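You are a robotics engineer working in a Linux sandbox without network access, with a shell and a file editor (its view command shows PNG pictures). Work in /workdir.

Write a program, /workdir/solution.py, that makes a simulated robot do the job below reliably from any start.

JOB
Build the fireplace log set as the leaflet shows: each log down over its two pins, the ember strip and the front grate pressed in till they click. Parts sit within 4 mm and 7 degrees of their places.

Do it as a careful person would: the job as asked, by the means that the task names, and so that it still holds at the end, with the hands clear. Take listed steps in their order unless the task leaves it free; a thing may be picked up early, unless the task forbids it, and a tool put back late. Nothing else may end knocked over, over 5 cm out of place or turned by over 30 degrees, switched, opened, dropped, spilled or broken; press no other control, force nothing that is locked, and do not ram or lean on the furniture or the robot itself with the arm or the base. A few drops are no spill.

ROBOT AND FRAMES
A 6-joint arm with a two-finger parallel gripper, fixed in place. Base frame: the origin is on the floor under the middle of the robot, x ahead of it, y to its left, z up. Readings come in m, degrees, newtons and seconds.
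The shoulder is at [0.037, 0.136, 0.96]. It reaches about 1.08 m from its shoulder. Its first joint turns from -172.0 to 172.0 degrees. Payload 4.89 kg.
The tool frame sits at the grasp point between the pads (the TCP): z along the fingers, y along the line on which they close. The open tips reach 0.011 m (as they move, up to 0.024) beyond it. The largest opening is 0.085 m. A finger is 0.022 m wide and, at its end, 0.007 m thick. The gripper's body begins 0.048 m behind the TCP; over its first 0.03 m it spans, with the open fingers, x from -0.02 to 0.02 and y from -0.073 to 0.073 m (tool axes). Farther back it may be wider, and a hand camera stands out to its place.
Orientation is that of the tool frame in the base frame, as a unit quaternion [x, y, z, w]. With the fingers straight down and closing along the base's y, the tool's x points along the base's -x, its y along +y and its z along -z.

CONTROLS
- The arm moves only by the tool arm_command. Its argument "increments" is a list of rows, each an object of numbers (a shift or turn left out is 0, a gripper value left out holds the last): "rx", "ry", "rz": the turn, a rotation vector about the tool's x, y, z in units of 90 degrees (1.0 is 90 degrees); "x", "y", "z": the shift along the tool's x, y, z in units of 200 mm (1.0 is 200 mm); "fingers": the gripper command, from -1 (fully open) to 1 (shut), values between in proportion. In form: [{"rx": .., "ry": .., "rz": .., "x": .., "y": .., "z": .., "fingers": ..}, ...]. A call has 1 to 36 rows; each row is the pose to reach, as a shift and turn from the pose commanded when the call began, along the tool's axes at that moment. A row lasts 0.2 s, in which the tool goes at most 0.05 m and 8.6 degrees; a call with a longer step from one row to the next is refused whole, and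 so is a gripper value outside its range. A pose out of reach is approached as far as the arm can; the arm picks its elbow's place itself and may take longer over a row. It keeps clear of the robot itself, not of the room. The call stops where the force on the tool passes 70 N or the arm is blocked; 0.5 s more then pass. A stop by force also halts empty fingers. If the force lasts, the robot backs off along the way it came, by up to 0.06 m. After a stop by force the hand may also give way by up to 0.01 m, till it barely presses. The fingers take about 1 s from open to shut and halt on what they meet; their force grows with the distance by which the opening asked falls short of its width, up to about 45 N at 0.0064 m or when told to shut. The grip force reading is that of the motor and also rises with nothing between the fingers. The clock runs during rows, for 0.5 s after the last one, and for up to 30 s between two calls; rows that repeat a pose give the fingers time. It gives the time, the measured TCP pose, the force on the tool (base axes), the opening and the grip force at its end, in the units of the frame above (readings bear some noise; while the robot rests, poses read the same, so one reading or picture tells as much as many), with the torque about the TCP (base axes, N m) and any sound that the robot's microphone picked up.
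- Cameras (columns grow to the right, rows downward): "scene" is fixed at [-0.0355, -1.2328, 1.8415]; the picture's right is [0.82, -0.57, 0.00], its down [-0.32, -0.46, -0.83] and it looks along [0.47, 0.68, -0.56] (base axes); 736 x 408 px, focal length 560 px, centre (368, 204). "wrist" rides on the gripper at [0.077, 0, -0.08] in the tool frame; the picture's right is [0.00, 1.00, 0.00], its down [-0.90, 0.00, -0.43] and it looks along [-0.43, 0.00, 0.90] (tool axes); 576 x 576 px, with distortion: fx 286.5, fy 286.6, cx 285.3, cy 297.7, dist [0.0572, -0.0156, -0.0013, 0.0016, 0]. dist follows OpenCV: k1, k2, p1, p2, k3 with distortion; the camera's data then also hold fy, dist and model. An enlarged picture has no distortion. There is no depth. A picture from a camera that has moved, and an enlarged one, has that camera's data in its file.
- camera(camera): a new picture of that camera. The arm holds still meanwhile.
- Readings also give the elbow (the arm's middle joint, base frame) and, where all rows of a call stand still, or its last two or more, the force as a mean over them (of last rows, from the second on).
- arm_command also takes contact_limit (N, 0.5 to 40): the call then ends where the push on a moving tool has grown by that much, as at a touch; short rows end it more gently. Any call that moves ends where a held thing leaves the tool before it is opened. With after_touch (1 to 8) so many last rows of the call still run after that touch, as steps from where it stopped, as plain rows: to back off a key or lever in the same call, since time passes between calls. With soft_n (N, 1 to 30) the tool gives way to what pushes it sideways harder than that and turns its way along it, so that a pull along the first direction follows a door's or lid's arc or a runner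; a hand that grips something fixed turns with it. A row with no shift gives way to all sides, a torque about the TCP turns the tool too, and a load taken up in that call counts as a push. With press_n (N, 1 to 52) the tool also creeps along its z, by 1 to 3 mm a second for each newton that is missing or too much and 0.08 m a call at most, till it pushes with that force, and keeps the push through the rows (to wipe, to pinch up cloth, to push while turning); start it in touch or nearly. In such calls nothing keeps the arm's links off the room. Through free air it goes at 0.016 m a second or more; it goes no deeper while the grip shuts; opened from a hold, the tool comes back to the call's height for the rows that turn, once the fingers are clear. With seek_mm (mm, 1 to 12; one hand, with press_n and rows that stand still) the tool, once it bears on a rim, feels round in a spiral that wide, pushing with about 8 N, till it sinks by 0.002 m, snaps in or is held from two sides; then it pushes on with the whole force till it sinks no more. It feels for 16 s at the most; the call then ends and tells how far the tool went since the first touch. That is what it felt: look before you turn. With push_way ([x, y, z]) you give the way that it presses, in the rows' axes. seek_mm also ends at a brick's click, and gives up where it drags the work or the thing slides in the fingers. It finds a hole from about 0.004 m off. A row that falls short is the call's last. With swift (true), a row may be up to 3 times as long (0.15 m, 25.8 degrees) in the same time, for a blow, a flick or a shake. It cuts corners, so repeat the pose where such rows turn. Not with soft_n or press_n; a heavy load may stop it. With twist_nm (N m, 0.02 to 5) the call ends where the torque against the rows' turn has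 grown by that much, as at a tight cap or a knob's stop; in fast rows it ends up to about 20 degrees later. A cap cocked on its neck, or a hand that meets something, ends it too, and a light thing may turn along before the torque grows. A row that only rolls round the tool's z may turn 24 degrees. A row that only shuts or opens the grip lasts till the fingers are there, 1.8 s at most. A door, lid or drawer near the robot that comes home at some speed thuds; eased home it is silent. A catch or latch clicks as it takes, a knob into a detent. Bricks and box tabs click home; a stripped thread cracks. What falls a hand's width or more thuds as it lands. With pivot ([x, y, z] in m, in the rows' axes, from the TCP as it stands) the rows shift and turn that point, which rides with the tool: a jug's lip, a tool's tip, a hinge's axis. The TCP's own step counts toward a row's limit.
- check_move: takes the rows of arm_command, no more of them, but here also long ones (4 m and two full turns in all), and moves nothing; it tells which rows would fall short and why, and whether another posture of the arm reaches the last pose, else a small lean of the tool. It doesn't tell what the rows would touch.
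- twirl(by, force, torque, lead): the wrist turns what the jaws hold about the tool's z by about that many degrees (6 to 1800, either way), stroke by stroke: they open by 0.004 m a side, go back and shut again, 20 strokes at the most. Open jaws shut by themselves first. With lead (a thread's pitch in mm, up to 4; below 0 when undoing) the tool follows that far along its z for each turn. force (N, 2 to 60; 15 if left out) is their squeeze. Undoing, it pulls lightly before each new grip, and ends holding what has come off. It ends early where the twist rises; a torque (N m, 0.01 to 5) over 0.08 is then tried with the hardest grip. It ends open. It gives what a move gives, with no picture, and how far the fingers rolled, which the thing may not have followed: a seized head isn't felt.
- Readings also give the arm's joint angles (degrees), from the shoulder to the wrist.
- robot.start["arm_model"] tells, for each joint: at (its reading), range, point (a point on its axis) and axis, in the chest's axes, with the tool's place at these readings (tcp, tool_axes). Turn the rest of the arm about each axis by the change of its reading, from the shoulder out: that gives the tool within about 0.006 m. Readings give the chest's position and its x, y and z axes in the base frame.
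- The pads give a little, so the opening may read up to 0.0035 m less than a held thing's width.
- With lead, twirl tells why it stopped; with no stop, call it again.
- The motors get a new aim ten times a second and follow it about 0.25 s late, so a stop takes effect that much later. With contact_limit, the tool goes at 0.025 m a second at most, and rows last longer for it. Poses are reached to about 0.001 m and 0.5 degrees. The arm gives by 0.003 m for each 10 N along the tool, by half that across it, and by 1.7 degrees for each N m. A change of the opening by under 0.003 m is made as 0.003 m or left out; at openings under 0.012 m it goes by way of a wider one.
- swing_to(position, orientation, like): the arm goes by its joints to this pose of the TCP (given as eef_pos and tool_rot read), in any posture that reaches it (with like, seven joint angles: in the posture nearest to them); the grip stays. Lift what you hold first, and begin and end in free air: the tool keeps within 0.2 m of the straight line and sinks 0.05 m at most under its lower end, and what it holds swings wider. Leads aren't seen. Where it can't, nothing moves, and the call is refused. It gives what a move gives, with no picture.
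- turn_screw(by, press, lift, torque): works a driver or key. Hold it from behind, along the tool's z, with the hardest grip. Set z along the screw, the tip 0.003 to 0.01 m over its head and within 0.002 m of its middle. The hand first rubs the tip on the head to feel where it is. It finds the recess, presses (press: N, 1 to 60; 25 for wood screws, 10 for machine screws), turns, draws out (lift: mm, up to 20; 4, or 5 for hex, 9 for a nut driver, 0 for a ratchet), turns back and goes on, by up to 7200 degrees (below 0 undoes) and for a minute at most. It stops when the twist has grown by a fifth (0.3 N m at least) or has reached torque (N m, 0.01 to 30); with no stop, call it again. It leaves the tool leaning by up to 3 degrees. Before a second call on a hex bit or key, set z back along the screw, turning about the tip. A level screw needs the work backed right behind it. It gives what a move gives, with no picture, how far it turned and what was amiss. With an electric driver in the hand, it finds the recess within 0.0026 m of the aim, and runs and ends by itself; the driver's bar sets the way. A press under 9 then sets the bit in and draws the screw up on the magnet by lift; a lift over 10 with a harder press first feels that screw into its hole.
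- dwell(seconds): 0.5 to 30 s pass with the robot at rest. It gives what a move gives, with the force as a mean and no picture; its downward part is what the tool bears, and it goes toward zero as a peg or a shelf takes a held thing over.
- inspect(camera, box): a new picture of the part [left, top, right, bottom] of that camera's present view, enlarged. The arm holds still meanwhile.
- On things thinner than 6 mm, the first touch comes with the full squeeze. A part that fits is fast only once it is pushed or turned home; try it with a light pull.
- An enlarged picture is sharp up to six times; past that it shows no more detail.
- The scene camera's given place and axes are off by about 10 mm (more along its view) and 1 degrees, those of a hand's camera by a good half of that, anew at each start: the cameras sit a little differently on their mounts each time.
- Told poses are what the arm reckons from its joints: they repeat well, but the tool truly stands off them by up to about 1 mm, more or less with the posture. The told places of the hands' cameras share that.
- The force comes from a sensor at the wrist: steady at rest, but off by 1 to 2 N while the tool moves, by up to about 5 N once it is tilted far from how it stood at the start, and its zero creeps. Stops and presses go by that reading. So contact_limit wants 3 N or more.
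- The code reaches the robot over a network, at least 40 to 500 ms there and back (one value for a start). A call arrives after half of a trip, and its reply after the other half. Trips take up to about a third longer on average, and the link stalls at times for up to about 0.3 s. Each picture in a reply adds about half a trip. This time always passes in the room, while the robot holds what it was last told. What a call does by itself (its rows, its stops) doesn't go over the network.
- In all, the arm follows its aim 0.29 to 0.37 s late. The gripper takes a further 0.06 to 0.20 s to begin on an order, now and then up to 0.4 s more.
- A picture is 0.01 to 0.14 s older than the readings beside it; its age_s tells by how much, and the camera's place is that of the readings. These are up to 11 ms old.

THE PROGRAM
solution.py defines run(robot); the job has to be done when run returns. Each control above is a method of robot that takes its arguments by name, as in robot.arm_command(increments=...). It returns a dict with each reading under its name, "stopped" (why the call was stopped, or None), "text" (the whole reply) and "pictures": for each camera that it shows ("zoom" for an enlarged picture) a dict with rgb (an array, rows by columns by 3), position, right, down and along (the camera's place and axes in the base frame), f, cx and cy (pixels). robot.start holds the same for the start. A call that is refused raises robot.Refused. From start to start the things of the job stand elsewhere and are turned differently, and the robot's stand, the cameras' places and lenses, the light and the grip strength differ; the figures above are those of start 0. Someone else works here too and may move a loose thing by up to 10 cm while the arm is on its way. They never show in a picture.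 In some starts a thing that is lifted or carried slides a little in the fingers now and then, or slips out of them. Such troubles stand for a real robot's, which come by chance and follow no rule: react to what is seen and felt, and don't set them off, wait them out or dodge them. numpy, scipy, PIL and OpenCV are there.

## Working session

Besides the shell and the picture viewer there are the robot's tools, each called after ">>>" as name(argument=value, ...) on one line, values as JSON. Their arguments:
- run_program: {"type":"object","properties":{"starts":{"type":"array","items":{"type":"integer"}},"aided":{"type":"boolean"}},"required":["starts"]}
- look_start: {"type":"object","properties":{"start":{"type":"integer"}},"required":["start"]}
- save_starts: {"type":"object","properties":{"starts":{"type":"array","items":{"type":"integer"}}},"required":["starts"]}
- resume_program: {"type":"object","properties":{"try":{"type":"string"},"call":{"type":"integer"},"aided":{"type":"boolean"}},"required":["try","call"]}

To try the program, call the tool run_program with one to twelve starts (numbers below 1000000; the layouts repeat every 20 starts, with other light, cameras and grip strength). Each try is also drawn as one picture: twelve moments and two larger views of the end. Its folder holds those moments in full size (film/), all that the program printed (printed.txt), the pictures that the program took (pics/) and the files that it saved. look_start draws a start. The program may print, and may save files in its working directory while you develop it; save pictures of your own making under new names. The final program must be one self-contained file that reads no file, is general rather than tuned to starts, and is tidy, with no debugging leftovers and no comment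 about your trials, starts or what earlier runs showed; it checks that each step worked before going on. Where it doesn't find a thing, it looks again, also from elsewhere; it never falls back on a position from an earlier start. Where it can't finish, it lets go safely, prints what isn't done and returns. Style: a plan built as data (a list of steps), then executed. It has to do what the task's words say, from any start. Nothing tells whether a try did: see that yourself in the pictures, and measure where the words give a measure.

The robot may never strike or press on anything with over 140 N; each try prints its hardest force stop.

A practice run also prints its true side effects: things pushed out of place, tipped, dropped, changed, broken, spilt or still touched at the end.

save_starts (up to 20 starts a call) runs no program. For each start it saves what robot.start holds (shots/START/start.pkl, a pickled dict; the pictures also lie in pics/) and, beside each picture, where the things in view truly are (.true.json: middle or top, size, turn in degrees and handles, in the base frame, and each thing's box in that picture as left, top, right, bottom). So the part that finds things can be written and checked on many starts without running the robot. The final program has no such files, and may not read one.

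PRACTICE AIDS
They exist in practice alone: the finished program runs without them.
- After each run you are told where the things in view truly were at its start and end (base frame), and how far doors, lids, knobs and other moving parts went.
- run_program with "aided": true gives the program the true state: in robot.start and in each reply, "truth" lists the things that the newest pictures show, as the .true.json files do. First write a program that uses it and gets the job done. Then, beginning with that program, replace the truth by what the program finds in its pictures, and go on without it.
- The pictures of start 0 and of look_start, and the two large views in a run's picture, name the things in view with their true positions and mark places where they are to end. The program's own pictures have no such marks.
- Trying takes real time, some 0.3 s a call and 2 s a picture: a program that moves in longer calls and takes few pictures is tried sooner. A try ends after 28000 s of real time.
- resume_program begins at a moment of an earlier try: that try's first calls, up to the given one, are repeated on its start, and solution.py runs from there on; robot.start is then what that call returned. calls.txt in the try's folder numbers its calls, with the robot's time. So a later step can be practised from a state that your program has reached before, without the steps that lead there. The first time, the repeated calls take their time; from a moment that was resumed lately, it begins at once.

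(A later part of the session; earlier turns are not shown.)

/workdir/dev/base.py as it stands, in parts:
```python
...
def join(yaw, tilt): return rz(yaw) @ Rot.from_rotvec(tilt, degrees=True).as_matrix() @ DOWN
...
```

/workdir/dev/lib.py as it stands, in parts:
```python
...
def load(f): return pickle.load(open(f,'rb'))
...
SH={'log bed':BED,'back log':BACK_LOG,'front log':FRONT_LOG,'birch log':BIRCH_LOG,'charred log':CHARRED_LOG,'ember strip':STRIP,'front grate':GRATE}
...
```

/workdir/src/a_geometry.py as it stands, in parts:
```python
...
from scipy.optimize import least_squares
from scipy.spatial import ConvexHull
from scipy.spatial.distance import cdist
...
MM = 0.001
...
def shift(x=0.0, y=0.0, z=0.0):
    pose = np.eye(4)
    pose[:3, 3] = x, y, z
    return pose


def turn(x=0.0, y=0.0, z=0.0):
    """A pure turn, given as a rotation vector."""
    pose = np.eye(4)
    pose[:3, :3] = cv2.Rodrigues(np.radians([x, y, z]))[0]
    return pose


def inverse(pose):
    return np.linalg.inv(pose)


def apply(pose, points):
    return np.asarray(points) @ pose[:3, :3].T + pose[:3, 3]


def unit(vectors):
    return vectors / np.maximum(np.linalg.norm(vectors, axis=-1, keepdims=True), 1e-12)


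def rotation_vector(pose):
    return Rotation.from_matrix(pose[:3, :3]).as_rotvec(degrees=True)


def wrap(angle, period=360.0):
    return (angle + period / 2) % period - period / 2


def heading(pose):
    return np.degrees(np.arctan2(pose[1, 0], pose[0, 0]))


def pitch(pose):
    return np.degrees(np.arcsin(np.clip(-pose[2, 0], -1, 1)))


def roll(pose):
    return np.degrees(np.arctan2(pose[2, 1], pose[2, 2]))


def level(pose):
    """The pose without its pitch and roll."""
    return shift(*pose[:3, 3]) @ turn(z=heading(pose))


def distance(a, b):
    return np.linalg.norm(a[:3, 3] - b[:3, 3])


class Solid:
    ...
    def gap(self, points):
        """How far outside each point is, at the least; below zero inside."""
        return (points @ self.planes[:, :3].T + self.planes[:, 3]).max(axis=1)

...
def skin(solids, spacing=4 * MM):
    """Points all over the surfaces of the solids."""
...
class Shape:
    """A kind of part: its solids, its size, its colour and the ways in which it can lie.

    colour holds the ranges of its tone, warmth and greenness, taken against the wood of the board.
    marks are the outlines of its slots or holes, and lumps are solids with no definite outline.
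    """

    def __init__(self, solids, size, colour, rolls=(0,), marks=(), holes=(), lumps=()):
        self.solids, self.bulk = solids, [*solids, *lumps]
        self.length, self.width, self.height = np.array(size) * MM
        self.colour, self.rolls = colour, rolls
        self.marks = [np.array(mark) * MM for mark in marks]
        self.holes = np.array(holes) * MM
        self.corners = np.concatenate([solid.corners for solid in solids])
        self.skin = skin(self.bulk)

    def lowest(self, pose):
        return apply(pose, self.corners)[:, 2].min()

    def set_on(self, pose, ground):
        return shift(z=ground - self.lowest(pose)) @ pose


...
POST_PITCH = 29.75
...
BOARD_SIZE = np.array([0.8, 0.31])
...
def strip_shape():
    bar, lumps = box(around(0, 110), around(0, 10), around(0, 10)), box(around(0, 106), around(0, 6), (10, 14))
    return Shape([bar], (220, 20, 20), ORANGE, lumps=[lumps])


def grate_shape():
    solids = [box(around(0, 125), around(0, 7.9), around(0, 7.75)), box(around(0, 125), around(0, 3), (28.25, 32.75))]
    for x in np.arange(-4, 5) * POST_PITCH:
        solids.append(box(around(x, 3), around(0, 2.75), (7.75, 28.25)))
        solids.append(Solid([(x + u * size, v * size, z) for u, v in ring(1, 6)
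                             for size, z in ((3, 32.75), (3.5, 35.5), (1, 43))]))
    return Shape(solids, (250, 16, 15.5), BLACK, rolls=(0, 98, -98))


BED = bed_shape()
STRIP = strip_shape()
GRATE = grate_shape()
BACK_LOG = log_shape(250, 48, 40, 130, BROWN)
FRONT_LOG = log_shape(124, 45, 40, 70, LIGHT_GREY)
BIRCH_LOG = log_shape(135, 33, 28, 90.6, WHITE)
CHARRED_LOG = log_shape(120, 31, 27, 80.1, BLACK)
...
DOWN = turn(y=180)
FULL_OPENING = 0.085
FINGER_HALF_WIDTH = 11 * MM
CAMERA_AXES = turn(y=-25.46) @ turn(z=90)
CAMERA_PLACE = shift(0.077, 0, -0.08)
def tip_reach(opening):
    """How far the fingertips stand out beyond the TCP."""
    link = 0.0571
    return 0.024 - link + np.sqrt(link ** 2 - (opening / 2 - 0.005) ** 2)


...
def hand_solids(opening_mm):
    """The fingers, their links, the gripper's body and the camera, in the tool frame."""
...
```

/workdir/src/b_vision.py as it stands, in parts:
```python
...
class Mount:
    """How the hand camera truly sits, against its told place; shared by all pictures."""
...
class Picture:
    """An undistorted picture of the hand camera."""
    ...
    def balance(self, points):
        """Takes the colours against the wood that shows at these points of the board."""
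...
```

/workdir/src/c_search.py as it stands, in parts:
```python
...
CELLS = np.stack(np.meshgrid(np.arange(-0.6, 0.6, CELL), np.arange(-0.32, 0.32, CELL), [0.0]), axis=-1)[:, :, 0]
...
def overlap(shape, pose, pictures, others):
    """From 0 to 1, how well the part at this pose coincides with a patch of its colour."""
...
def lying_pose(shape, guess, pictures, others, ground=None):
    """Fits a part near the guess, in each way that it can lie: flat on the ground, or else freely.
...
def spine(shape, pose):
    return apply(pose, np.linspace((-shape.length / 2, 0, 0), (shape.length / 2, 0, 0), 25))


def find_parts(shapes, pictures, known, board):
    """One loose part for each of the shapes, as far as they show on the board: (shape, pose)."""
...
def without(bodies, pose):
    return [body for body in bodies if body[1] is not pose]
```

```bash
cd /workdir && cat > src/d_arm.py <<'E'
# ---------------------------------------------------------------- the arm

SHOULDER = np.array([0.06, 0.0, 0.96])
ARM_LENGTH = 0.817


class Setback(Exception):
    """Something didn't go as planned, so the step has to look again and start over."""


def split(tool):
    """The tool's yaw, and its lean from straight down as a rotation vector."""
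    _, _, z, w = Rotation.from_matrix((tool @ DOWN)[:3, :3]).as_quat()
    yaw = wrap(np.degrees(2 * np.arctan2(z, w)))
    return yaw, rotation_vector(turn(z=-yaw) @ tool @ DOWN)


def between(start, goal, share):
    """A pose on the way between two; the yaw never passes 180 degrees, where the wrist would wind up."""
    yaw, lean, place = (a + share * (b - a) for a, b in zip((*split(start), start[:3, 3]), (*split(goal), goal[:3, 3])))
    return shift(*place) @ turn(z=yaw) @ turn(*lean) @ DOWN


def wrist_joints(tool):
    """The angle of the first joint, and the places of the wrist and of the forearm's end."""
    wrist = apply(tool, (0, 0, -0.242))
    x, y, _ = wrist - SHOULDER
    swing = np.arctan2(y, x) - np.arcsin(min(0.133 / np.hypot(x, y), 1))
    side = np.array([-np.sin(swing), np.cos(swing), 0])
    return np.degrees(swing), wrist, wrist - 0.1 * unit(np.cross(tool[:3, 2], side)) - 0.133 * side


def reachable(tool, spare=0.01):
    swing, _, forearm = wrist_joints(tool)
    yaw, lean = split(tool)
    return (0.25 < np.linalg.norm(forearm - SHOULDER) < ARM_LENGTH - spare
            and abs(yaw) < 170 and abs(swing - yaw) < 152 and np.linalg.norm(lean) < 60)


class Arm:
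    """Moves, grips and takes pictures. aim is the pose that the robot was last told."""

    def __init__(self, robot):
        self.robot, self.reply = robot, robot.start
        self.lens = robot.start["pictures"]["wrist"]
        self.mount = Mount()
        self.aim = self.pose
        self.holding = False
        self.snaps = 0

    @property
    def pose(self):
        pose = shift(*self.reply["eef_pos"])
        pose[:3, :3] = Rotation.from_quat(self.reply["tool_rot"]).as_matrix()
        return pose

    @property
    def opening(self):
        return self.reply["grip_width"]

    @property
    def force(self):
        return np.array(self.reply["contact_force"])

    def send(self, rows, goal, **options):
        self.reply = self.robot.arm_command(increments=rows, **options)
        self.snaps += any(line.startswith("heard") and ("snap" in line or "click" in line)
                          for line in self.reply["text"].splitlines())
        arrived = (not self.reply["stopped"] and distance(goal, self.pose) < 2.5 * MM
                   and np.linalg.norm(rotation_vector(inverse(goal) @ self.pose)) < 1.5)
        self.aim = between(goal, self.pose, 0.25) if arrived else self.pose
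        if self.holding and self.opening < 2.5 * MM:
            self.holding = False
            raise Setback("it slipped out of the fingers")

    def move(self, goal, pace=0.04, touch=None):
        """Goes straight to the goal, pace at a time; with touch, only till it feels that force."""
        start = self.aim
        turning = np.hypot(split(goal)[0] - split(start)[0], np.linalg.norm(split(goal)[1] - split(start)[1]))
        count = int(max(distance(start, goal) / pace, turning / 7)) + 1
        poses = [between(start, goal, min(k / count, 1)) for k in range(1, count + 3)]
        for part in np.array_split(poses, int(max(len(poses) / 36.01, turning / 160)) + 1):
            steps = [inverse(self.aim) @ pose for pose in part]
            rows = [dict(zip(("x", "y", "z", "rx", "ry", "rz"), map(float, (*step[:3, 3] / 0.2, *rotation_vector(step) / 90))))
                    for step in steps]
            self.send(rows, part[-1], **({"contact_limit": touch} if touch else {}))
            if self.reply["stopped"] and not touch:
                raise Setback(f"the arm was stopped: {self.reply['stopped']}")
            if self.reply["stopped"]:
                return False
        return True

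    def push(self, depth):
        """Aims that much further along the fingers, whatever is in the way."""
        self.send([{"z": depth / 0.2 * share} for share in (0.5, 1, 1)], self.aim @ shift(z=depth))

    def grip(self, opening):
        self.holding = False
        self.send([{"fingers": float(np.clip(1 - 2 * opening / FULL_OPENING, -1, 1))}] * 2, self.aim)

    def picture(self, points):
        """An enlarged picture of that part of the hand camera's view which holds these points."""
        size = self.lens["rgb"].shape[0]
        seen = apply(inverse(self.pose @ CAMERA_PLACE @ CAMERA_AXES @ self.mount.error), points)
        pixels = seen[:, :2] / np.maximum(seen[:, 2:], 0.02) * self.lens["f"] + (self.lens["cx"], self.lens["cy"])
        low, high = np.clip([pixels.min(axis=0) - 30, pixels.max(axis=0) + 30], 0, size)
        side = int(np.clip(max(high - low), size / 4, size))
        left, top = (int(value) for value in np.clip((low + high - side) / 2, 0, size - side))
        reply = self.robot.inspect(camera="wrist", box=[left, top, left + side, top + side])
        return Picture(reply["pictures"]["zoom"], self.pose[:3, 3], self.opening, self.mount)
E
cat > src/e_plan.py <<'E'
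# ---------------------------------------------------------------- planning holds and ways

FLIPS = (turn(), turn(z=180))
CLEAR_HEIGHT = 0.1
BACK_LIMIT = 0.185
RELEASE = 5 * MM


@dataclass(frozen=True)
class Step:
    """One part to build in; lengths in mm.

    place is x and y on the bed, the height of its underside and its yaw. entry is how far above
    that it meets its pins or slot, and drop how far it may be left to sink by itself. It is gripped
    where it is thick, offset from its middle, with the fingertips tips above its underside. A part
    that clicks is pressed at the first free one of presses (x, z and the fingers' yaw).
    """
    name: str
    shape: Shape
    place: tuple
    entry: float
    drop: float
    thick: float
    tips: float
    offset: float = 0
    presses: tuple = ()

    def seat(self, bed):
        x, y, z, yaw = self.place
        return bed @ shift(x * MM, y * MM, z * MM + self.shape.height / 2) @ turn(z=yaw)


class Room:
    """What the hand has to keep clear of: the board, the things behind it, and the bodies on it."""

    def __init__(self, board, bodies):
        self.board = board
        self.points = np.concatenate([np.full((1, 3), 9.0), *(apply(pose, shape.skin) for shape, pose in bodies)])
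        self.tree = cKDTree(self.points)

    def admits(self, tool, opening, margin):
        solids = hand_solids(round(opening / MM))[1]
        corners = apply(inverse(self.board) @ tool, np.concatenate([solid.corners for solid in solids]))
        joints = apply(inverse(self.board), wrist_joints(tool)[1:])
        if corners[:, 2].min() < min(margin, 0.5 * MM) or joints[:, 2].min() < 0.085:
            return False
        if any(((points[:, 1] + radius > BACK_LIMIT) & (points[:, 2] - radius < 0.27)).any()
               for points, radius in ((corners, 0), (joints, 0.055))):
            return False
        points = apply(inverse(tool), self.points)
        points = points[(np.abs(points[:, 0] - 0.02) < 0.09) & (np.abs(points[:, 1]) < 0.085) & (points[:, 2] < 0.03)]
        return not len(points) or all(solid.gap(points).min() > margin for solid in solids)

    def passes(self, tool, opening, margin):
        """Whether the hand can come to this pose along its fingers, and rise from it."""
        return (all(reachable(pose) for pose in (tool, shift(z=CLEAR_HEIGHT) @ tool, tool @ shift(z=-0.05)))
                and all(self.admits(tool @ shift(z=-back), opening, margin) for back in (0, 0.012, 0.025, 0.045)))

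    def has_place(self, shape, pose, margin):
        """Whether the part can lie there: on the board, with this margin to the other bodies."""
        points = apply(pose, shape.skin[::4])
        beyond = np.abs(apply(inverse(self.board), points)[:, :2]) - BOARD_SIZE / 2
        return beyond.max() < -2 * MM and np.isinf(self.tree.query(points, distance_upper_bound=margin)[0]).all()


def viewpoint(eye, target, yaw, room):
    """The tool pose that puts the camera as near to eye as it can go, facing the target."""
    eye = np.array(eye, float)
    for _ in range(40):
        ahead, left, up = apply(turn(z=-yaw), target - eye)
        sideways, outward = np.degrees([np.arctan2(left, np.hypot(ahead, up)), np.arctan2(ahead, -up)])
        tool = shift(*eye) @ turn(z=yaw) @ turn(x=0.6 * sideways) @ turn(y=13.5 - outward) @ DOWN @ inverse(CAMERA_PLACE)
        if reachable(tool, 0.025) and room.admits(tool, FULL_OPENING, 0.02):
            break
        eye += (-0.015 * eye[0], -0.015 * eye[1], 0.002)
    return tool


def pinch(tips, width):
    """The tool pose whose fingertips, closed to this width, stand at the frame tips and point down its z."""
    return tips @ DOWN @ shift(z=-tip_reach(width))


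def holds(step, pose):
    """Ways to grip the part as it lies, as (cost, tool pose in the part's frame, width)."""
    shape, tilt = step.shape, roll(pose)
    if shape is GRATE and abs(tilt) > 45:
        yield from post_holds(tilt)
        return
    if shape is STRIP and abs(tilt) > 45:
        frame, width, tips, offset = turn(x=-90 * np.sign(tilt)), 22 * MM, 3.5 * MM, 0
    elif len(shape.holes) and abs(tilt) > 12:
        frame, width, tips, offset = turn(x=-tilt), (shape.width + shape.height) / 2, -4.5 * MM, 0
    else:
        frame, width, tips, offset = turn(), step.thick * MM, step.tips * MM - shape.height / 2, step.offset * MM
    alongs = (np.arange(-2, 2) * POST_PITCH * MM if shape is GRATE
              else offset + np.linspace(-0.18, 0.18, 7) * shape.length)
    for along, lean, rise in itertools.product(alongs, (0, -10, -20, -30, 10, 20, 30), (0, 4 * MM)):
        low = tips + rise + FINGER_HALF_WIDTH * abs(np.sin(np.radians(lean)))
        cost = abs(along - offset) / 0.015 + abs(lean + pitch(pose)) / 5 + rise / 0.002
        yield cost, pinch(frame @ shift(along, 0, low) @ turn(y=lean), width), width


def post_holds(tilt):
    """Ways to grip a post of the lying grate, with a corner of each finger in the windows beside it.

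    A hand that leans toward the finials can stand the grate up; the other way it can only carry it.
    """
    side = np.sign(tilt)
    for post, lean, flip in itertools.product((0, -1, 1), (50, -40), FLIPS):
        corner = shift(post * POST_PITCH * MM, -side * 3.2 * MM, 20.3 * MM) @ turn(x=-side * 98)
        tips = corner @ turn(z=-side * 90) @ turn(y=lean) @ shift(x=-np.sign(lean) * FINGER_HALF_WIDTH) @ flip
        yield 2 * abs(post) + (lean < 0) * 20, pinch(tips, 6 * MM), 6 * MM


def approach_opening(tool, width, room):
    """The widest useful opening with which the hand gets to this pose; None if there is none."""
    rooms = (7,) if width < 0.01 and tool[2, 2] > -0.82 else (11, 8, 5, 3.5)
    return next((width + 2 * spare * MM for spare in rooms if room.passes(tool, width + 2 * spare * MM, 2 * MM)), None)


def seating(step, bed, hold, width, room):
    """How a part held like this goes in: (cost, its seat, how far above that it is let go), or None."""
    options = []
    for flip in FLIPS:
        seat = step.seat(bed) @ flip
        yaw, lean = split(seat @ hold)
        drop = next((drop for drop in np.arange(0, step.drop + 0.1, 2) * MM
                     if room.passes(shift(z=drop) @ seat @ hold, width + RELEASE, 0.5 * MM)), None)
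        if drop is not None and np.linalg.norm(lean) < 35:
            options.append((abs(yaw + 15) / 100 + drop / 0.004, seat, drop))
    return min(options, key=lambda option: option[0], default=None)


def laying(step, pose, hold, width, room):
    """Where to set down a part held like this, as upright as can be and easy to grip again, or None."""
    shape, bare = step.shape, Room(room.board, [])
    side = np.sign(roll(pose))
    lying = side * min((abs(angle) for angle in (*shape.rolls, 90)), key=lambda angle: abs(angle - abs(roll(pose))))
    spots = [room.board @ shift(x, y) @ turn(z=yaw) for x in np.arange(-0.36, 0.361, 0.02)
             for y in np.arange(-0.135, 0.13, 0.015) for yaw in range(0, 360, 45)]
    spots.sort(key=lambda spot: distance(spot, pose) + abs(wrap(heading(spot) - heading(pose))) / 2000
               + 0.5 * np.linalg.norm(spot[:2, 3]))
    for slope, angle in itertools.product((0, 0.5, 1), (*side * np.arange(0, shape.tipping, 3), lying)):
        stance = shape.set_on(turn(y=slope * pitch(pose)) @ turn(x=angle), 0)
        trial = room.board @ shift(y=-0.1) @ stance @ hold
        if np.linalg.norm(split(trial)[1]) > 58 or not bare.admits(trial, width + RELEASE, 0.5 * MM):
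            continue
        rest = shape.set_on(turn(x=lying if angle == lying else 0), 0)
        regrips = sorted(holds(step, rest), key=lambda option: option[0])[:2 if shape is GRATE and angle == lying != 0 else 1]
        for spot in spots:
            if (reachable(spot @ stance @ hold, 0.02) and room.has_place(shape, spot @ rest, 0.018)
                    and room.passes(spot @ stance @ hold, width + RELEASE, 3 * MM)
                    and any(reachable(spot @ rest @ again, 0.03) and room.passes(spot @ rest @ again, size + 0.014, 3 * MM)
                            for _, again, size in regrips)):
                return spot @ stance
    return None


def picking(step, pose, bed, room, built):
    """The best way to pick the part up: (its pose, the hold, its width, the opening), or None.

    built is the room without the loose parts. A hold with which it can go straight in comes first.
    """
    options = sorted(((cost + abs(split(pose @ flip @ hold)[0] + 15) / 100, pose @ flip, hold, width)
                      for flip in FLIPS for cost, hold, width in holds(step, pose @ flip)), key=lambda option: option[0])
    direct, others = [], []
    for cost, lying, hold, width in options:
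        if direct and cost > min(option[0] for option in direct):
            break
        opening = approach_opening(lying @ hold, width, room)
        if opening:
            way = seating(step, bed, hold, width, built)
            cost += (0.022 + width - opening) / 0.006 + (way[0] if way else 0)
            (direct if way else others).append((cost, lying, hold, width, opening))
    if direct:
        return min(direct, key=lambda option: option[0])[1:]
    return next((option[1:] for option in sorted(others, key=lambda option: option[0])[:6]
                 if laying(step, *option[1:4], room) is not None), None)
E
python3 - <<'E'
p='/workdir/src/a_geometry.py'; s=open(p).read()
s=s.replace("from scipy.spatial import ConvexHull","from scipy.spatial import ConvexHull, cKDTree")
s=s.replace("size, colour, rolls=(0,),","size, colour, tipping=90, rolls=(0,),")
s=s.replace("self.colour, self.rolls = colour, rolls","self.colour, self.tipping, self.rolls = colour, tipping, rolls")
s=s.replace("ORANGE, lumps","ORANGE, tipping=40, lumps").replace("BLACK, rolls","BLACK, tipping=13, rolls")
s=s.replace("    marks are the outlines of its slots","    Let go with a roll under tipping, it settles more upright; rolls are those at which it rests.\n    marks are the outlines of its slots")
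open(p,'w').write(s)
E
cat > src/f_job.py <<'E'
# ---------------------------------------------------------------- the job

PLAN = [
    Step("ember strip", STRIP, place=(0, 10, -9, 0), entry=9, drop=2, thick=20, tips=10.5, offset=-15,
         presses=((0, 10, 0), (-20, 10, 0), (20, 10, 0))),
    Step("back log", BACK_LOG, place=(10, 48, 0, 0), entry=60, drop=16, thick=48, tips=13),
    Step("left front log", FRONT_LOG, place=(-75, -24, 0, 0), entry=60, drop=16, thick=44.5, tips=13),
    Step("right front log", FRONT_LOG, place=(75, -24, 0, 0), entry=60, drop=16, thick=44.5, tips=13),
    Step("birch log", BIRCH_LOG, place=(-82.5, 12, 40, 52.63), entry=20, drop=8, thick=32.5, tips=5),
    Step("charred log", CHARRED_LOG, place=(57.5, 12, 40, 64.08), entry=20, drop=8, thick=31, tips=5),
    Step("front grate", GRATE, place=(0, -63, -9, 0), entry=9, drop=2, thick=6, tips=20, offset=-POST_PITCH,
         presses=((-POST_PITCH / 2, 32.75, 90), (POST_PITCH / 2, 32.75, 90))),
]
E
sed -i 's/\[a-c\]_/[a-f]_/' dev/lib.py
cat > dev/t11.py <<'E'
from lib import *
import json
for s in ([int(a) for a in sys.argv[1:]] or range(20)):
    T={}
    for f in ('wrist','scene'):
        for g in glob.glob(f'../shots/{s}/pics/*{f}*.true.json'):
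            J=json.load(open(g)); J=J if isinstance(J,list) else J.get('things',J)
            for t in J:
                if t['name'] in SH: T[(t['name'],tuple(t['centre']))]=t
    T=list(T.values())
    b=[t for t in T if t['name']=='log bed'][0]; bed=shift(*b['centre'][:2],.77)@turn(z=b['yaw']); board=bed@shift(z=-.02)
    for sign in (1,-1):
      loose=[]
      for t in T:
        sh=SH[t['name']]
        if sh is BED: continue
        R=turn(z=t['yaw'])@turn(x=sign*t['tilt']); c=apply(R,(sh.corners.min(0)+sh.corners.max(0))/2)
        loose.append((sh,sh.set_on(shift(*(t['centre']-c))@R,.75)))
      built=[(BED,bed)]; out=[]; t0=time.time()
      for step in PLAN:
        cand=[p for sh,p in loose if sh is step.shape]
        if not cand: out.append('?'); continue
        pose=cand[0]; loose=without(loose,pose); txt=''
        for k in range(4):
            room=Room(board,built+loose); r=picking(step,pose,bed,room,Room(board,built))
            if r is None: txt+='NONE'; break
            ly,hold,w,op=r; y,l=split(ly@hold); way=seating(step,bed,hold,w,Room(board,built))
            tip=apply(hold,(0,0,tip_reach(w)))/MM
            txt+=f'[{tip[0]:.0f},{y:.0f},{np.linalg.norm(l):.0f}°,{(op-w)/2/MM:.0f}'
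            if way: txt+=f'>{split(way[1]@hold)[0]:.0f},{way[2]/MM:.0f}]'; break
            q=laying(step,ly,hold,w,room); e=inverse(board)@q; y,l=split(q@hold)
            txt+=f' lay {e[0,3]/MM:.0f},{e[1,3]/MM:.0f},h{heading(e):.0f} r{roll(q):.0f} y{y:.0f} {np.linalg.norm(l):.0f}°]'
            pose=step.shape.set_on(level(q)@turn(x=roll(q) if abs(roll(q))>80 else 0),.75)
        out.append(txt); built.append((step.shape,step.seat(bed)))
      print(s,sign,round(time.time()-t0,1),' '.join(out))
      if all(t['tilt']<5 for t in T): break
E
cd dev; python3 t11.py
```

```text
0 1 0.6 [-15,-88,0°,11>-88,0] [0,2,0°,11>-88,2] [0,2,0°,11>-88,2] [0,2,0°,11>-88,2] [8,2,0°,11>-35,0] [0,5,0°,11>-24,0] [-30,2,0°,11>-88,0]
1 1 0.5 [-15,-90,0°,11>-90,0] [0,0,0°,11>-90,2] [0,0,0°,11>-90,2] [0,0,0°,11>-90,2] [0,0,0°,11>-37,0] [0,-20,0°,11>-26,0] [-30,0,0°,11>-90,0]
2 1 0.5 [-15,-88,0°,11>-88,0] [0,-8,0°,11>-88,2] [0,2,0°,11>-88,2] [0,2,0°,11>-88,2] [0,2,0°,11>-35,0] [0,2,0°,11>-24,0] [-30,2,0°,11>-88,0]
3 1 0.5 [-15,-86,0°,11>-86,0] [0,4,0°,11>-86,2] [0,4,0°,11>-86,2] [0,4,0°,11>-86,2] [0,4,0°,11>-33,0] [0,4,0°,11>-22,0] [-30,4,0°,11>-86,0]
4 1 3.5 [-15,-91,0°,11>-91,0] [0,-1,0°,11>-91,2] [0,-1,0°,11>-91,2] [0,-1,0°,11>-91,2] [0,-1,0°,11>-38,0] [0,-1,0°,11>-27,0] [0,-101,40°,7 lay -280,-30,h45 r98 y-136 40°][-0,-136,50°,7 lay -280,-15,h90 r0 y-91 48°][-30,-1,0°,11>-91,0]
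4 -1 0.7 [-15,-91,0°,11>-91,0] [0,-1,0°,11>-91,2] [0,-1,0°,11>-91,2] [0,-1,0°,11>-91,2] [0,-1,0°,11>-38,0] [0,-1,0°,11>-27,0] [-0,79,50°,7 lay 300,-30,h45 r0 y44 48°][-30,-46,0°,11>-91,0]
5 1 1.2 [-15,-89,0°,11>-89,0] [0,1,0°,11>-89,2] [0,1,0°,11>-89,2] [0,1,0°,11>-89,2] [0,1,0°,11>-36,0] [0,1,0°,11>-25,0] [0,-89,40°,7 lay 280,-15,h45 r98 y-134 40°][-0,-134,50°,7 lay 300,-60,h45 r0 y-134 48°][-30,-44,0°,11>-89,0]
5 -1 0.8 [-15,-89,0°,11>-89,0] [0,1,0°,11>-89,2] [0,1,0°,11>-89,2] [0,1,0°,11>-89,2] [0,1,0°,11>-36,0] [0,1,0°,11>-25,0] [-0,91,50°,7 lay 300,-30,h45 r0 y46 48°][-30,-44,0°,11>-89,0]
6 1 0.4 [-15,-92,0°,11>-92,0] [0,-2,0°,11>-92,2] [0,-91,0°,11>-92,2] [0,-2,0°,11>-92,2] [0,-2,0°,11>-39,0] [0,-2,0°,11>-28,0] [-30,-2,0°,11>-92,0]
7 1 1.7 [-15,-87,0°,11>-87,0] [0,3,0°,11>-87,2] [0,3,0°,11>-87,2] [0,3,0°,11>-87,2] [16,-3,20°,5>-34,0] [0,3,0°,11>-23,0] [0,-70,40°,7 lay 280,-30,h45 r98 y-132 40°][-0,-132,50°,7 lay 300,-45,h45 r0 y-132 48°][-30,-42,0°,11>-87,0]
7 -1 1.3 [-15,-87,0°,11>-87,0] [0,3,0°,11>-87,2] [0,3,0°,11>-87,2] [0,3,0°,11>-87,2] [16,-3,20°,5>-34,0] [0,3,0°,11>-23,0] [-0,110,50°,7 lay 300,-45,h45 r0 y48 48°][-30,-42,0°,11>-87,0]
8 1 0.4 [-15,-89,0°,11>-89,0] [0,1,0°,11>-89,2] [0,1,0°,11>-89,2] [0,1,0°,11>-89,2] [0,1,0°,11>-36,0] [0,1,0°,11>-25,0] [-30,1,0°,11>-89,0]
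9 1 0.4 [-15,-91,0°,11>-91,0] [0,2,0°,11>-91,2] [0,-1,0°,11>-91,2] [0,-1,0°,11>-91,2] [0,-1,0°,11>-38,0] [0,-1,0°,11>-27,0] [-30,-1,0°,11>-91,0]
10 1 0.4 [-15,-89,0°,11>-89,0] [0,1,0°,11>-89,2] [0,1,0°,11>-89,2] [0,1,0°,11>-89,2] [0,1,0°,11>-36,0] [0,1,0°,11>-25,0] [-30,1,0°,11>-89,0]
11 1 0.4 [-15,-90,0°,11>-90,0] [0,0,0°,11>-90,2] [0,0,0°,11>-90,2] [0,0,0°,11>-90,2] [0,0,0°,11>-37,0] [0,0,0°,11>-26,0] [-30,0,0°,11>-90,0]
12 1 1.8 [0,-86,0°,8 lay -20,-120,h180 r39 y93 51°][-15,-87,0°,11>-87,0] [0,3,0°,11>-87,2] [0,3,0°,11>-87,2] [0,3,0°,11>-87,2] [0,3,0°,11>-34,0] [0,3,0°,11>-23,0] [-30,3,10°,11>-87,0]
12 -1 1.8 [0,-86,0°,8 lay -20,-120,h0 r-39 y-87 51°][-15,-87,0°,11>-87,0] [0,3,0°,11>-87,2] [0,3,0°,11>-87,2] [0,3,0°,11>-87,2] [0,3,0°,11>-34,0] [0,3,0°,11>-23,0] [-30,3,10°,11>-87,0]
13 1 1.4 [0,-77,0°,11 lay -20,-120,h180 r39 y91 51°][-15,-89,0°,11>-89,0] [0,1,0°,11>-89,2] [0,1,0°,11>-89,2] [0,1,0°,11>-89,2] [0,1,0°,11>-36,0] [0,1,0°,11>-25,0] [-30,1,0°,11>-89,0]
13 -1 1.3 [0,-77,0°,11 lay -20,-120,h0 r-39 y-89 51°][-15,-89,0°,11>-89,0] [0,1,0°,11>-89,2] [0,1,0°,11>-89,2] [0,1,0°,11>-89,2] [0,1,0°,11>-36,0] [0,1,0°,11>-25,0] [-30,1,0°,11>-89,0]
14 1 0.4 [-15,-91,0°,11>-91,0] [0,-9,0°,11>-91,2] [0,-1,0°,11>-91,2] [0,-1,0°,11>-91,2] [0,-1,0°,11>-38,0] [0,-1,0°,11>-27,0] [-30,-1,0°,11>-91,0]
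15 1 1.7 [0,-73,0°,11 lay -40,-135,h180 r39 y89 51°][-15,-91,0°,11>-91,0] [0,-1,0°,11>-91,2] [0,-1,0°,11>-91,2] [0,-1,0°,11>-91,2] [0,-1,0°,11>-38,0] [0,-1,0°,11>-27,0] [-0,74,50°,7 lay 360,-15,h90 r0 y-91 48°][-30,-1,0°,11>-91,0]
15 -1 2.0 [0,-73,0°,11 lay -40,-135,h0 r-39 y-91 51°][-15,-91,0°,11>-91,0] [0,-1,0°,11>-91,2] [0,-1,0°,11>-91,2] [0,-1,0°,11>-91,2] [0,-1,0°,11>-38,0] [0,-1,0°,11>-27,0] [0,74,40°,7 lay 280,-30,h-135 r-98 y44 40°][-0,-136,50°,7 lay 280,-30,h-45 r0 y-46 48°][-30,44,0°,11>-91,0]
16 1 0.4 [-15,-90,0°,11>-90,0] [0,5,0°,11>-90,2] [0,0,0°,11>-90,2] [0,0,0°,11>-90,2] [0,0,0°,11>-37,0] [0,-23,0°,11>-26,0] [-30,0,0°,11>-90,0]
17 1 0.4 [-15,-86,0°,11>-86,0] [0,4,0°,11>-86,2] [0,4,0°,11>-86,2] [0,4,0°,11>-86,2] [0,4,0°,11>-33,0] [0,4,0°,11>-22,0] [-30,4,0°,11>-86,0]
18 1 0.5 [-15,-89,0°,11>-89,0] [0,1,0°,11>-89,2] [0,1,0°,11>-89,2] [0,1,0°,11>-89,2] [0,1,0°,11>-36,0] [0,1,0°,11>-25,0] [-30,1,0°,11>-89,0]
19 1 0.5 [-15,-87,0°,11>-87,0] [0,3,0°,11>-87,2] [0,3,0°,11>-87,2] [0,3,0°,11>-87,2] [0,3,0°,11>-34,0] [0,3,0°,11>-23,0] [-30,3,0°,11>-87,0]
```

```bash
cd /workdir && python3 - <<'E'
p='/workdir/src/e_plan.py'; s=open(p).read()
s=s.replace('''        rest = shape.set_on(turn(x=lying if angle == lying else 0), 0)
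''','''        rest = turn(x=lying if angle == lying else 0)
        pivot = shape.corners[np.argmin(apply(turn(x=angle), shape.corners)[:, 2])]
        rest = shape.set_on(shift(y=apply(stance, pivot)[1] - apply(rest, pivot)[1]) @ rest, 0)
''')
s=s.replace("beyond.max() < -2 * MM","beyond.max() < -8 * MM")
open(p,'w').write(s)
E
cat >> src/f_job.py <<'E'

OVERVIEWS = [(0.72, -0.1), (0.66, 0.25), (0.62, -0.45), (0.5, -0.1)]
TABLE_HEIGHT = 0.77
BED_VIEWS = [(0, 8, 0), (0, 38, 0), (85, 8, -15), (135, 8, -10), (-85, 8, 15), (-85, 35, 10)]
SURVEYS = [((-0.2, -0.06), (0.2, -0.06)), ((-0.36, -0.14), (0, -0.14), (0.36, -0.14))]
RETRIES = [(0, 0, 0), (0, 0, 0), (0, 1.5, 0), (0, -1.5, 0), (1.5, 0, 0), (-1.5, 0, 0), (0, 0, 1), (0, 0, -1)]
TRIES = 12


def misplacement(pose, seat):
    """The shift (mm) and the turn (degrees) of a part from its seat, either way round."""
    error = inverse(seat) @ pose
    error = error @ FLIPS[int(error[0, 0] < 0)]
    return error[:3, 3] / MM, np.linalg.norm(rotation_vector(error))


class Job:
    """What is known about the bed and the parts, and the actions that the steps are made of."""

    def __init__(self, robot):
        self.arm = Arm(robot)
        self.bed = shift(0.8, -0.1, TABLE_HEIGHT) @ turn(z=-90)
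        self.done, self.loose, self.clicked = [], [], set()
        self.step = self.hold = self.width = None

    @property
    def board(self):
        return level(self.bed) @ shift(z=-BED_HEIGHT)

    @property
    def built(self):
        return [(BED, self.bed), *((step.shape, step.seat(self.bed)) for step in self.done)]

    @property
    def room(self):
        return Room(self.board, self.built + self.loose)

    @property
    def held(self):
        return self.arm.pose @ inverse(self.hold)

    # ---- getting about and looking

    def travel(self, goal):
        """Rises till the hand and what it holds are above everything, crosses over, and sinks to the goal."""
        start = self.arm.aim
        points = np.concatenate([solid.corners for solid in hand_solids(round(self.arm.opening / MM))[1]])
        if self.arm.holding:
            points = np.r_[points, apply(inverse(self.hold), self.step.shape.corners)]
        hang = max(-(points @ between(start, goal, share)[2, :3]).min() for share in np.linspace(0, 1, 9))
        height = self.board[2, 3] + CLEAR_HEIGHT + hang
        for pose in (shift(z=max(height - start[2, 3], 0)) @ start, shift(z=max(height - goal[2, 3], 0)) @ goal):
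            if pose is not start and distance(pose, self.arm.aim) + np.abs(pose - self.arm.aim).max() > 1e-6:
                self.arm.move(pose)
        if height > goal[2, 3]:
            self.arm.move(goal, pace=0.025)

    def picture(self, points):
        picture = self.arm.picture(points)
        picture.balance(apply(self.bed, BOARD_POINTS))
        return picture

    def view(self, eye, points, yaw=None):
        """A picture of these points from about that place."""
        target = (points.min(axis=0) + points.max(axis=0)) / 2
        yaw = np.degrees(np.arctan2(target[1], target[0])) / 2 if yaw is None else yaw
        self.travel(viewpoint(eye, target, yaw, Room(self.board, [])))
        return self.picture(points)

    def close_views(self, shape, pose, slants=(-28, 0, 28)):
        frame = level(pose) @ FLIPS[int(pose[0, 0] - pose[1, 0] < 0)]
        away = 0.2 + 0.4 * shape.length
        return [self.view(apply(frame @ turn(x=slant), (0, 0, away)), apply(pose, shape.corners)) for slant in slants]

    def find_bed(self):
        """Looks for the bed from above, then measures it and the camera's mount from several sides."""
        self.arm.grip(FULL_OPENING)
        for x, y in OVERVIEWS:
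            self.travel(shift(x, y, TABLE_HEIGHT + 0.38) @ DOWN)
            spot = shift(x + 0.08, y, TABLE_HEIGHT) @ turn(z=-90)
            picture = self.arm.picture(apply(spot, CELLS.reshape(-1, 3)))
            picture.balance(apply(spot, BOARD_POINTS))
            guess = find_bed(picture, spot)
            if guess is None:
                continue
            self.bed, first_error = guess, self.arm.mount.error
            pictures = [self.view(guess[:3, 3] + apply(turn(z=yaw) @ turn(y=-out) @ turn(x=side), (0, 0, 0.32)),
                                  apply(guess, BED.corners), yaw) for yaw, out, side in BED_VIEWS]
            self.bed, support = fit(BED, guess, pictures, [], (30, 30, 30, 0.2, 0.2, 5),
                                    (24, 18, 14, 10, 7, 4, 2.5, 1.5, 1.2), calibrate=not self.done)
            if support > 0.5:
                return
            self.arm.mount.error = first_error
        raise Setback("the bed isn't in sight")

    def check_bed(self, pictures, others):
        pose, support = fit(BED, self.bed, pictures, others, (10, 10, 0.05, 0.01, 0.01, 2), (6, 4, 2.5))
        return support > 0.35 and distance(pose, self.bed) < 3 * MM and abs(wrap(heading(pose) - heading(self.bed))) < 1

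    def survey(self, stations):
        """Finds the parts that are still loose."""
        area = np.array(list(itertools.product((-0.27, 0.27), (-0.2, 0.17), [0])))
        pictures = [self.view(apply(self.board, (x, y, 0.42)), apply(self.board @ shift(x), area), 0) for x, y in stations]
        if not self.check_bed(pictures, self.built[1:]):
            self.find_bed()
        self.loose = find_parts([step.shape for step in PLAN if step not in self.done], pictures, self.built, self.board)
        return pictures

    def examine(self, shape, guess, earlier):
        """The pose of a part from close by, or None if it isn't there; its neighbours are measured again too."""
        pictures = self.close_views(shape, guess)
        self.loose = without(self.loose, guess)
        others = self.built + self.loose
        score, pose = lying_pose(shape, guess, pictures, others, self.board[2, 3])
        if score < 1.5:
            free_score, free_pose = lying_pose(shape, pose, pictures, others)
            score, pose = (free_score, free_pose) if free_score > score + 0.08 else (score, pose)
        self.trace('examine', shape, pose, score, pictures)
        if score < 1.05:
            return None
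        for index, (kind, place) in enumerate(self.loose):
            if cdist(spine(shape, pose), spine(kind, place)).min() < 0.09:
                around_it = self.built + without(self.loose, place) + [(shape, pose)]
                self.loose[index] = kind, lying_pose(kind, place, pictures + earlier, around_it, self.board[2, 3])[1]
        return pose

    def locate(self):
        """The pose of the step's part, wherever it lies."""
        shape, seat = self.step.shape, self.step.seat(self.bed)
        for stations in SURVEYS:
            pictures = self.survey(stations)
            guesses = sorted((pose for kind, pose in self.loose if kind is shape), key=lambda pose: distance(pose, seat))
            for guess in guesses:
                pose = self.examine(shape, guess, pictures)
                if pose is not None:
                    return pose
        raise Setback("it isn't in sight")

    def look_at_held(self):
        """Measures how the part sits in the fingers, as it may have slid or turned there."""
        shape, expected = self.step.shape, self.held
        picture = self.picture(np.r_[apply(expected, shape.corners), apply(self.bed, BED.corners)])
        score, pose = held_pose(shape, expected, picture)
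        self.trace('held', shape, pose, score, [picture])
        self.hold = inverse(pose) @ self.arm.pose
        return picture

    # ---- acting

    def feel(self, goal, touch=6):
        """Goes to the goal, slowly at the end, and stops at a touch; gives the way that was left."""
        if distance(self.arm.aim, goal) < 0.012 or self.arm.move(
                between(goal, self.arm.aim, 0.008 / distance(self.arm.aim, goal)), pace=4 * MM, touch=touch):
            self.arm.move(goal, pace=1.5 * MM, touch=touch)
        return distance(self.arm.pose, goal)

    def withdraw(self, opening):
        self.arm.grip(opening)
        self.arm.move(self.arm.pose @ shift(z=-0.045), pace=0.008)

    def pick(self, pose):
        shape, arm = self.step.shape, self.arm
        choice = picking(self.step, pose, self.bed, self.room, Room(self.board, self.built))
        if choice is None:
            raise Setback("there is no way to grip it")
        pose, self.hold, width, opening = choice
        back = np.clip((self.board[2, 3] + 0.085 - (pose @ self.hold)[2, 3]) / -(pose @ self.hold)[2, 2], 0.04, 0.07)
        self.travel(pose @ self.hold @ shift(z=-back))
        picture = self.picture(apply(pose, shape.corners))
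        others = self.built + self.loose
        seen, support = fit(shape, pose, [picture], others, (1, 2, 0.1, 0.05, 0.05, 0.5), (6, 4, 2.5))
        self.trace('last', shape, seen, overlap(shape, seen, [picture], others) + support, [picture])
        if overlap(shape, seen, [picture], others) + support < 0.8 or distance(seen, pose) > 3 * MM:
            raise Setback("it was moved")
        arm.grip(opening)
        if self.feel(pose @ self.hold) > 4 * MM:
            self.withdraw(opening)
            raise Setback("the fingers met something")
        arm.grip(0)
        if abs(arm.opening - width) > 5 * MM:
            self.withdraw(opening)
            raise Setback("the fingers didn't close on it")
        arm.holding, self.width, self.hold = True, arm.opening, inverse(pose) @ arm.pose
        if not arm.move(shift(z=0.03) @ arm.aim, pace=5 * MM, touch=25):
            self.withdraw(opening)
            raise Setback("it is caught on something")
        self.look_at_held()

    def set_down(self):
        """Sets the held part down on the board, so that it can be gripped better."""
        spot = laying(self.step, self.held, self.hold, self.width, self.room)
        if spot is None:
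            raise Setback("there is no place to set it down")
        self.trace('lay', self.step.shape, spot, 0, [])
        self.travel(shift(z=0.03) @ spot @ self.hold)
        self.feel(shift(z=-2 * MM) @ spot @ self.hold, touch=4)
        self.arm.move(shift(z=0.7 * MM) @ self.arm.pose)
        self.withdraw(self.width + RELEASE)

    def lower(self, goal):
        """Lowers the held part toward the goal for as long as it sinks; gives the height that is left."""
        left = self.arm.pose[2, 3] - goal[2, 3]
        while not self.arm.move(shift(z=-left) @ self.arm.aim, pace=1.5 * MM, touch=6):
            left, before = self.arm.pose[2, 3] - goal[2, 3], left
            self.trace_stop(left)
            if before - left < 0.8 * MM or left < 2.5 * MM:
                break
        return self.arm.pose[2, 3] - goal[2, 3]

    def insert(self):
        """Puts the held part on its pins or into its slot and lets go; False if it needs another grip."""
        step = self.step
        for x, y, yaw in RETRIES:
            for stage in ("near", "over"):
                way = seating(step, self.bed, self.hold, self.width, Room(self.board, self.built))
                if way is None:
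                    return False
                _, seat, drop = way
                above = shift(z=(step.entry + 6) * MM) @ seat @ shift(x * MM, y * MM) @ turn(z=yaw) @ self.hold
                (self.travel if distance(self.arm.aim, above) > 0.06 else self.arm.move)(above)
                if stage == "near":
                    self.look_at_held()
            left = self.lower(shift(z=drop - 1.5 * MM) @ seat @ self.hold) - 1.5 * MM
            self.trace_stop(left)
            if left < (2.5 * MM if step.presses else step.drop * MM - drop):
                self.withdraw(self.width + RELEASE)
                return True
            self.arm.move(shift(z=above[2, 3] - self.arm.pose[2, 3]) @ self.arm.pose, pace=5 * MM)
        return False

    def press(self, spots, limit):
        """Presses on the seated part with the shut fingers, harder and harder, till it clicks."""
        arm, seat, room = self.arm, self.step.seat(self.bed), Room(self.board, self.built)
        tools = [pinch(seat @ shift(x * MM, 0, z * MM) @ turn(z=yaw), 0) for x, z, yaw in spots]
        arm.grip(0)
        for tool in (tool for tool in tools if room.passes(tool, 0, 1 * MM)):
            snaps = arm.snaps
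            self.travel(tool @ shift(z=-0.025))
            idle = arm.force
            self.feel(tool @ shift(z=4 * MM))
            for _ in range(14):
                if arm.snaps > snaps or (arm.force - idle)[2] > limit:
                    break
                arm.push(2 * MM)
                self.trace_stop(tool[2, 3] - arm.pose[2, 3])
            arm.move(arm.pose @ shift(z=-0.05), pace=0.008)
            if arm.snaps > snaps:
                return True
        return False

    def placement(self, step):
        """How the step's part sits at its seat: a score for seeing it there, and its pose."""
        self.arm.grip(FULL_OPENING)
        seat = step.seat(self.bed)
        pictures = self.close_views(step.shape, seat, (-25, 25))
        others = [body for body in self.built if distance(body[1], seat) > MM]
        score, pose = seated_pose(step.shape, seat, pictures, others)
        self.trace('seated', step.shape, pose, score, pictures)
        return score, pose

    def build(self, step):
        """Carries out one step, starting over after each setback."""
        self.step = step
        for _ in range(TRIES):
            try:
                self.arm.grip(FULL_OPENING)
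                self.pick(self.locate())
                snaps = self.arm.snaps
                if not self.insert():
                    self.set_down()
                    continue
                if step.presses and self.arm.snaps == snaps and not self.press(step.presses, 55):
                    raise Setback("it didn't click")
                score, pose = self.placement(step)
                offset, angle = misplacement(pose, step.seat(self.bed))
                if score < 0.3 or np.abs(offset).max() > 3 or angle > 4:
                    raise Setback("it doesn't sit in its place")
                self.done.append(step)
                return True
            except Setback as setback:
                print(f"{step.name}: {setback}")
                self.let_go()
        return False

    def let_go(self):
        """Frees the hand and raises it."""
        if self.arm.holding:
            self.feel(shift(z=-0.15) @ self.arm.aim, touch=4)
            self.withdraw(self.width + RELEASE)
        self.travel(self.arm.pose)

    def trace(self, *things):
        pass

    def trace_stop(self, *things):
        pass


def run(robot):
    job = Job(robot)
    job.find_bed()
    for step in PLAN:
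        if not job.build(step):
            break
    job.travel(shift(0.55, 0, 1.1) @ DOWN)
    print("Not done:", [step.name for step in PLAN if step not in job.done])
E
cat >> src/c_search.py <<'E'


def held_pose(shape, expected, picture):
    """Fits a part in the fingers, which may have slid or swung from where it is expected; gives (score, pose)."""
    def attempt(along, down, swing):
        start = picture.tool @ shift(along * MM, 0, down * MM) @ turn(y=swing) @ inverse(picture.tool) @ expected
        slack = (10, 1, 10, 10 if len(shape.holes) else 0.2, 10, 0.3)
        pose, support = fit(shape, start, [picture], [], slack, (6, 4, 2.5, 1.5, 1))
        return overlap(shape, pose, [picture], []) + support, pose

    return attempt(0, 0, 0)


def seated_pose(shape, seat, pictures, others):
    pose, support = fit(shape, seat, pictures, [body for body in others if body[0] is not BED], (5, 5, 5, 2, 3, 3), (5, 3, 2, 1.5))
    return support, pose
E
cat > dev/overlay.py <<'E'


# ======== development overlay
import pickle, time
np.set_printoptions(precision=1, suppress=True, linewidth=200)
NAMES = {BED: 'log bed', BACK_LOG: 'back log', FRONT_LOG: 'front log', BIRCH_LOG: 'birch log', CHARRED_LOG: 'charred log', STRIP: 'ember strip', GRATE: 'front grate'}
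LOG = []
def dlog(*a):
    LOG.append(' '.join(str(x) for x in a)); open('dev.txt', 'a').write(LOG[-1] + '\n')
_init = Picture.__init__
def _keep(self, data, position, opening, mount):
    _init(self, data, position, opening, mount); self.raw = dict(data, eef=np.array(position), grip=opening, truth=_keep.truth)
_keep.truth = None
Picture.__init__ = _keep
class Spy:
    def __init__(s, r): s.r = r; s.start = r.start; s.Refused = r.Refused; s.n = 0
    def arm_command(s, **k):
        s.n += 1; r = s.r.arm_command(**k)
        extra = [x for x in r['text'].split('\n') if not x.startswith(('clock','eef_pos','tool_rot','contact_force','torque','grip_','joint','elbow','chest','mean force','stops so far')) and 'changed by as much' not in x]
        if extra: dlog('   call', s.n, r['clock'], extra)
        return r
    def inspect(s, **k):
        s.n += 1; r = s.r.inspect(**k); _keep.truth = r.get('truth'); return r
def describe(job, pose):
    e = inverse(job.bed) @ pose
    return f"{e[:3, 3] / MM} h{heading(e):.1f} p{pitch(e):.1f} r{roll(e):.1f}"
def trace(job, tag, shape, pose, score, pictures):
    n = job.arm.robot.n; more = ''
    if tag == 'held':
        e = inverse(job.held) @ pose; more = f'slid {e[:3, 3] / MM} {rotation_vector(e)} w{job.arm.opening / MM:.1f}'
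    truth = pictures and pictures[-1].raw['truth']
    ts = [t for t in truth or [] if t['name'] == NAMES[shape]]
    if ts:
        t = min(ts, key=lambda t: np.linalg.norm(np.array(t['centre']) - pose[:3, 3]))
        bulk = np.concatenate([s.corners for s in shape.bulk]); c = apply(pose, (bulk.min(0) + bulk.max(0)) / 2)
        more += f" | err {(c - t['centre']) / MM} {wrap(heading(pose) - t['yaw'], 180):.1f} tilt {t['tilt']}"
    dlog(n, f"{job.arm.reply['clock']:.0f}s", tag, NAMES[shape], f'{score:.2f}', describe(job, pose), more)
    if pictures:
        pickle.dump(dict(tag=tag, name=NAMES[shape], pose=pose, expected=job.held if tag == 'held' else None, bed=job.bed, error=job.arm.mount.error, wood=job.arm.mount.wood,
                         built=[(NAMES[s], p) for s, p in job.built], loose=[(NAMES[s], p) for s, p in job.loose], pictures=[p.raw for p in pictures]), open(f'{n:03d}_{tag}.pkl', 'wb'))
def trace_stop(job, left):
    a = job.arm
    dlog(a.robot.n, '  left', round(left / MM, 1), 'F', apply(turn(z=-heading(job.bed)), a.force), 'T', apply(turn(z=-heading(job.bed)), a.reply['torque']) * 100, describe(job, job.held) if a.holding else '')
Job.trace, Job.trace_stop = trace, trace_stop
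_survey = Job.survey
def survey(job, stations):
    pictures = _survey(job, stations)
    dlog(job.arm.robot.n, 'survey', ' ; '.join(f"{NAMES[s][:7]} {(inverse(job.bed) @ p)[0, 3] / MM:.0f},{(inverse(job.bed) @ p)[1, 3] / MM:.0f} r{roll(p):.0f}" for s, p in job.loose))
    pickle.dump(dict(tag='survey', bed=job.bed, error=job.arm.mount.error, wood=job.arm.mount.wood, built=[(NAMES[s], p) for s, p in job.built], loose=[(NAMES[s], p) for s, p in job.loose], pictures=[p.raw for p in pictures]), open(f'{job.arm.robot.n:03d}_survey.pkl', 'wb'))
    return pictures
Job.survey = survey
_print = print
def print(*a): _print(*a); dlog('>>', *a)
_run = run
def run(robot):
    t0 = time.process_time(); _run(Spy(robot)); dlog('cpu', round(time.process_time() - t0))
E
cat > build.sh <<'E'
#!/bin/bash
cd /workdir; out=solution.py; : > $out
for f in src/[a-f]_*.py; do python3 -c "import sys;print(open('$f').read().strip('\n')+'\n\n')" >> $out; done
python3 -c "s=open('$out').read().rstrip('\n')+'\n';open('$out','w').write(s)"
for x in "$@"; do cat dev/$x.py >> $out; done
python3 -m pyflakes $out 2>/dev/null; python3 -c "import ast;ast.parse(open('$out').read())"; wc -l $out
E
chmod +x build.sh; ./build.sh overlay
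```

```text
1293 solution.py
```

>>> run_program(starts=[61], aided=true)

```text
start 61: the program crashed; ended at 320 s after 169 calls; force stops 0; side effects: none; picture: runs/011_start61/film.png
truly, at the start (base frame, m): log bed middle [0.826, -0.108, 0.79], turned -90.0 degrees; back log middle [0.829, 0.242, 0.77], turned 0.0 degrees; front log middle [0.753, 0.158, 0.77], turned 0.0 degrees; front log middle [0.908, 0.146, 0.77], turned 0.0 degrees; birch log middle [0.854, -0.323, 0.764], turned 0.0 degrees; charred log middle [0.778, -0.399, 0.764], turned 160.0 degrees; ember strip middle [0.704, -0.107, 0.763], turned -90.0 degrees; front grate middle [0.823, -0.463, 0.776], turned 0.0 degrees; plywood board middle [0.826, -0.108, 0.746], turned -90.0 degrees
truly, at the end (base frame, m): log bed middle [0.826, -0.108, 0.79], turned -90.0 degrees; back log middle [0.874, -0.119, 0.79], turned -90.0 degrees; front log middle [0.803, -0.033, 0.79], turned -91.0 degrees; front log middle [0.908, 0.145, 0.77], turned -1.0 degrees; birch log middle [0.854, -0.323, 0.764], turned 0.0 degrees; charred log middle [0.778, -0.399, 0.764], turned 160.0 degrees; ember strip middle [0.836, -0.108, 0.774], turned -90.0 degrees; front grate middle [0.823, -0.463, 0.776], turned 0.0 degrees; log set leaflet middle [1.104, 0.168, 0.873], turned -92.0 degrees; plywood board middle [0.826, -0.108, 0.746], turned -90.0 degrees; yellow thread cone middle [0.97, 0.46, 0.79], turned -90.0 degrees; red thread cone middle [1.07, 0.45, 0.79], turned -90.0 degrees; upper rotor middle [1.265, 0.175, 0.747], turned 90.0 degrees; blue thread cone middle [0.98, 0.565, 0.79], turned -90.0 degrees; upper mast middle [1.085, 0.542, 0.795], turned -90.0 degrees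; swashplate middle [1.33, 0.145, 0.746], turned -90.0 degrees
ember strip: it was moved
right front log: it slipped out of the fingers
Traceback (most recent call last):
  File "solution.py", line 1198, in build
    self.pick(self.locate())
    ~~~~~~~~~^^^^^^^^^^^^^^^
  File "solution.py", line 1115, in pick
    if not arm.move(shift(z=0.03) @ arm.aim, pace=5 * MM, touch=25):
           ~~~~~~~~^^^^^^^^^^^^^^^^^^^^^^^^^^^^^^^^^^^^^^^^^^^^^^^^
  File "solution.py", line 709, in move
    self.send(rows, part[-1], **({"contact_limit": touch} if touch else {}))
    ~~~~~~~~~^^^^^^^^^^^^^^^^^^^^^^^^^^^^^^^^^^^^^^^^^^^^^^^^^^^^^^^^^^^^^^^
  File "solution.py", line 697, in send
    raise Setback("it slipped out of the fingers")
<run_path>.Setback: it slipped out of the fingers

During handling of the above exception, another exception occurred:

Traceback (most recent call last):
  File "solution.py", line 1293, in run
    t0 = time.process_time(); _run(Spy(robot)); dlog('cpu', round(time.process_time() - t0))
                              ~~~~^^^^^^^^^^^^
  File "solution.py", line 1234, in run
    if not job.build(step):
           ~~~~~~~~~^^^^^^
  File "solution.py", line 1213, in build
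    self.let_go()
    ~~~~~~~~~~~^^
  File "solution.py", line 1221, in let_go
    self.travel(self.arm.pose)
    ~~~~~~~~~~~^^^^^^^^^^^^^^^
  File "solution.py", line 985, in travel
    self.arm.move(pose)
    ~~~~~~~~~~~~~^^^^^^
  File "solution.py", line 711, in move
    raise Setback(f"the arm was stopped: {self.reply['stopped']}")
<run_path>.Setback: the arm was stopped: stopped in row 3: the held thing left the tool; the commanded pose is now the measured one
```

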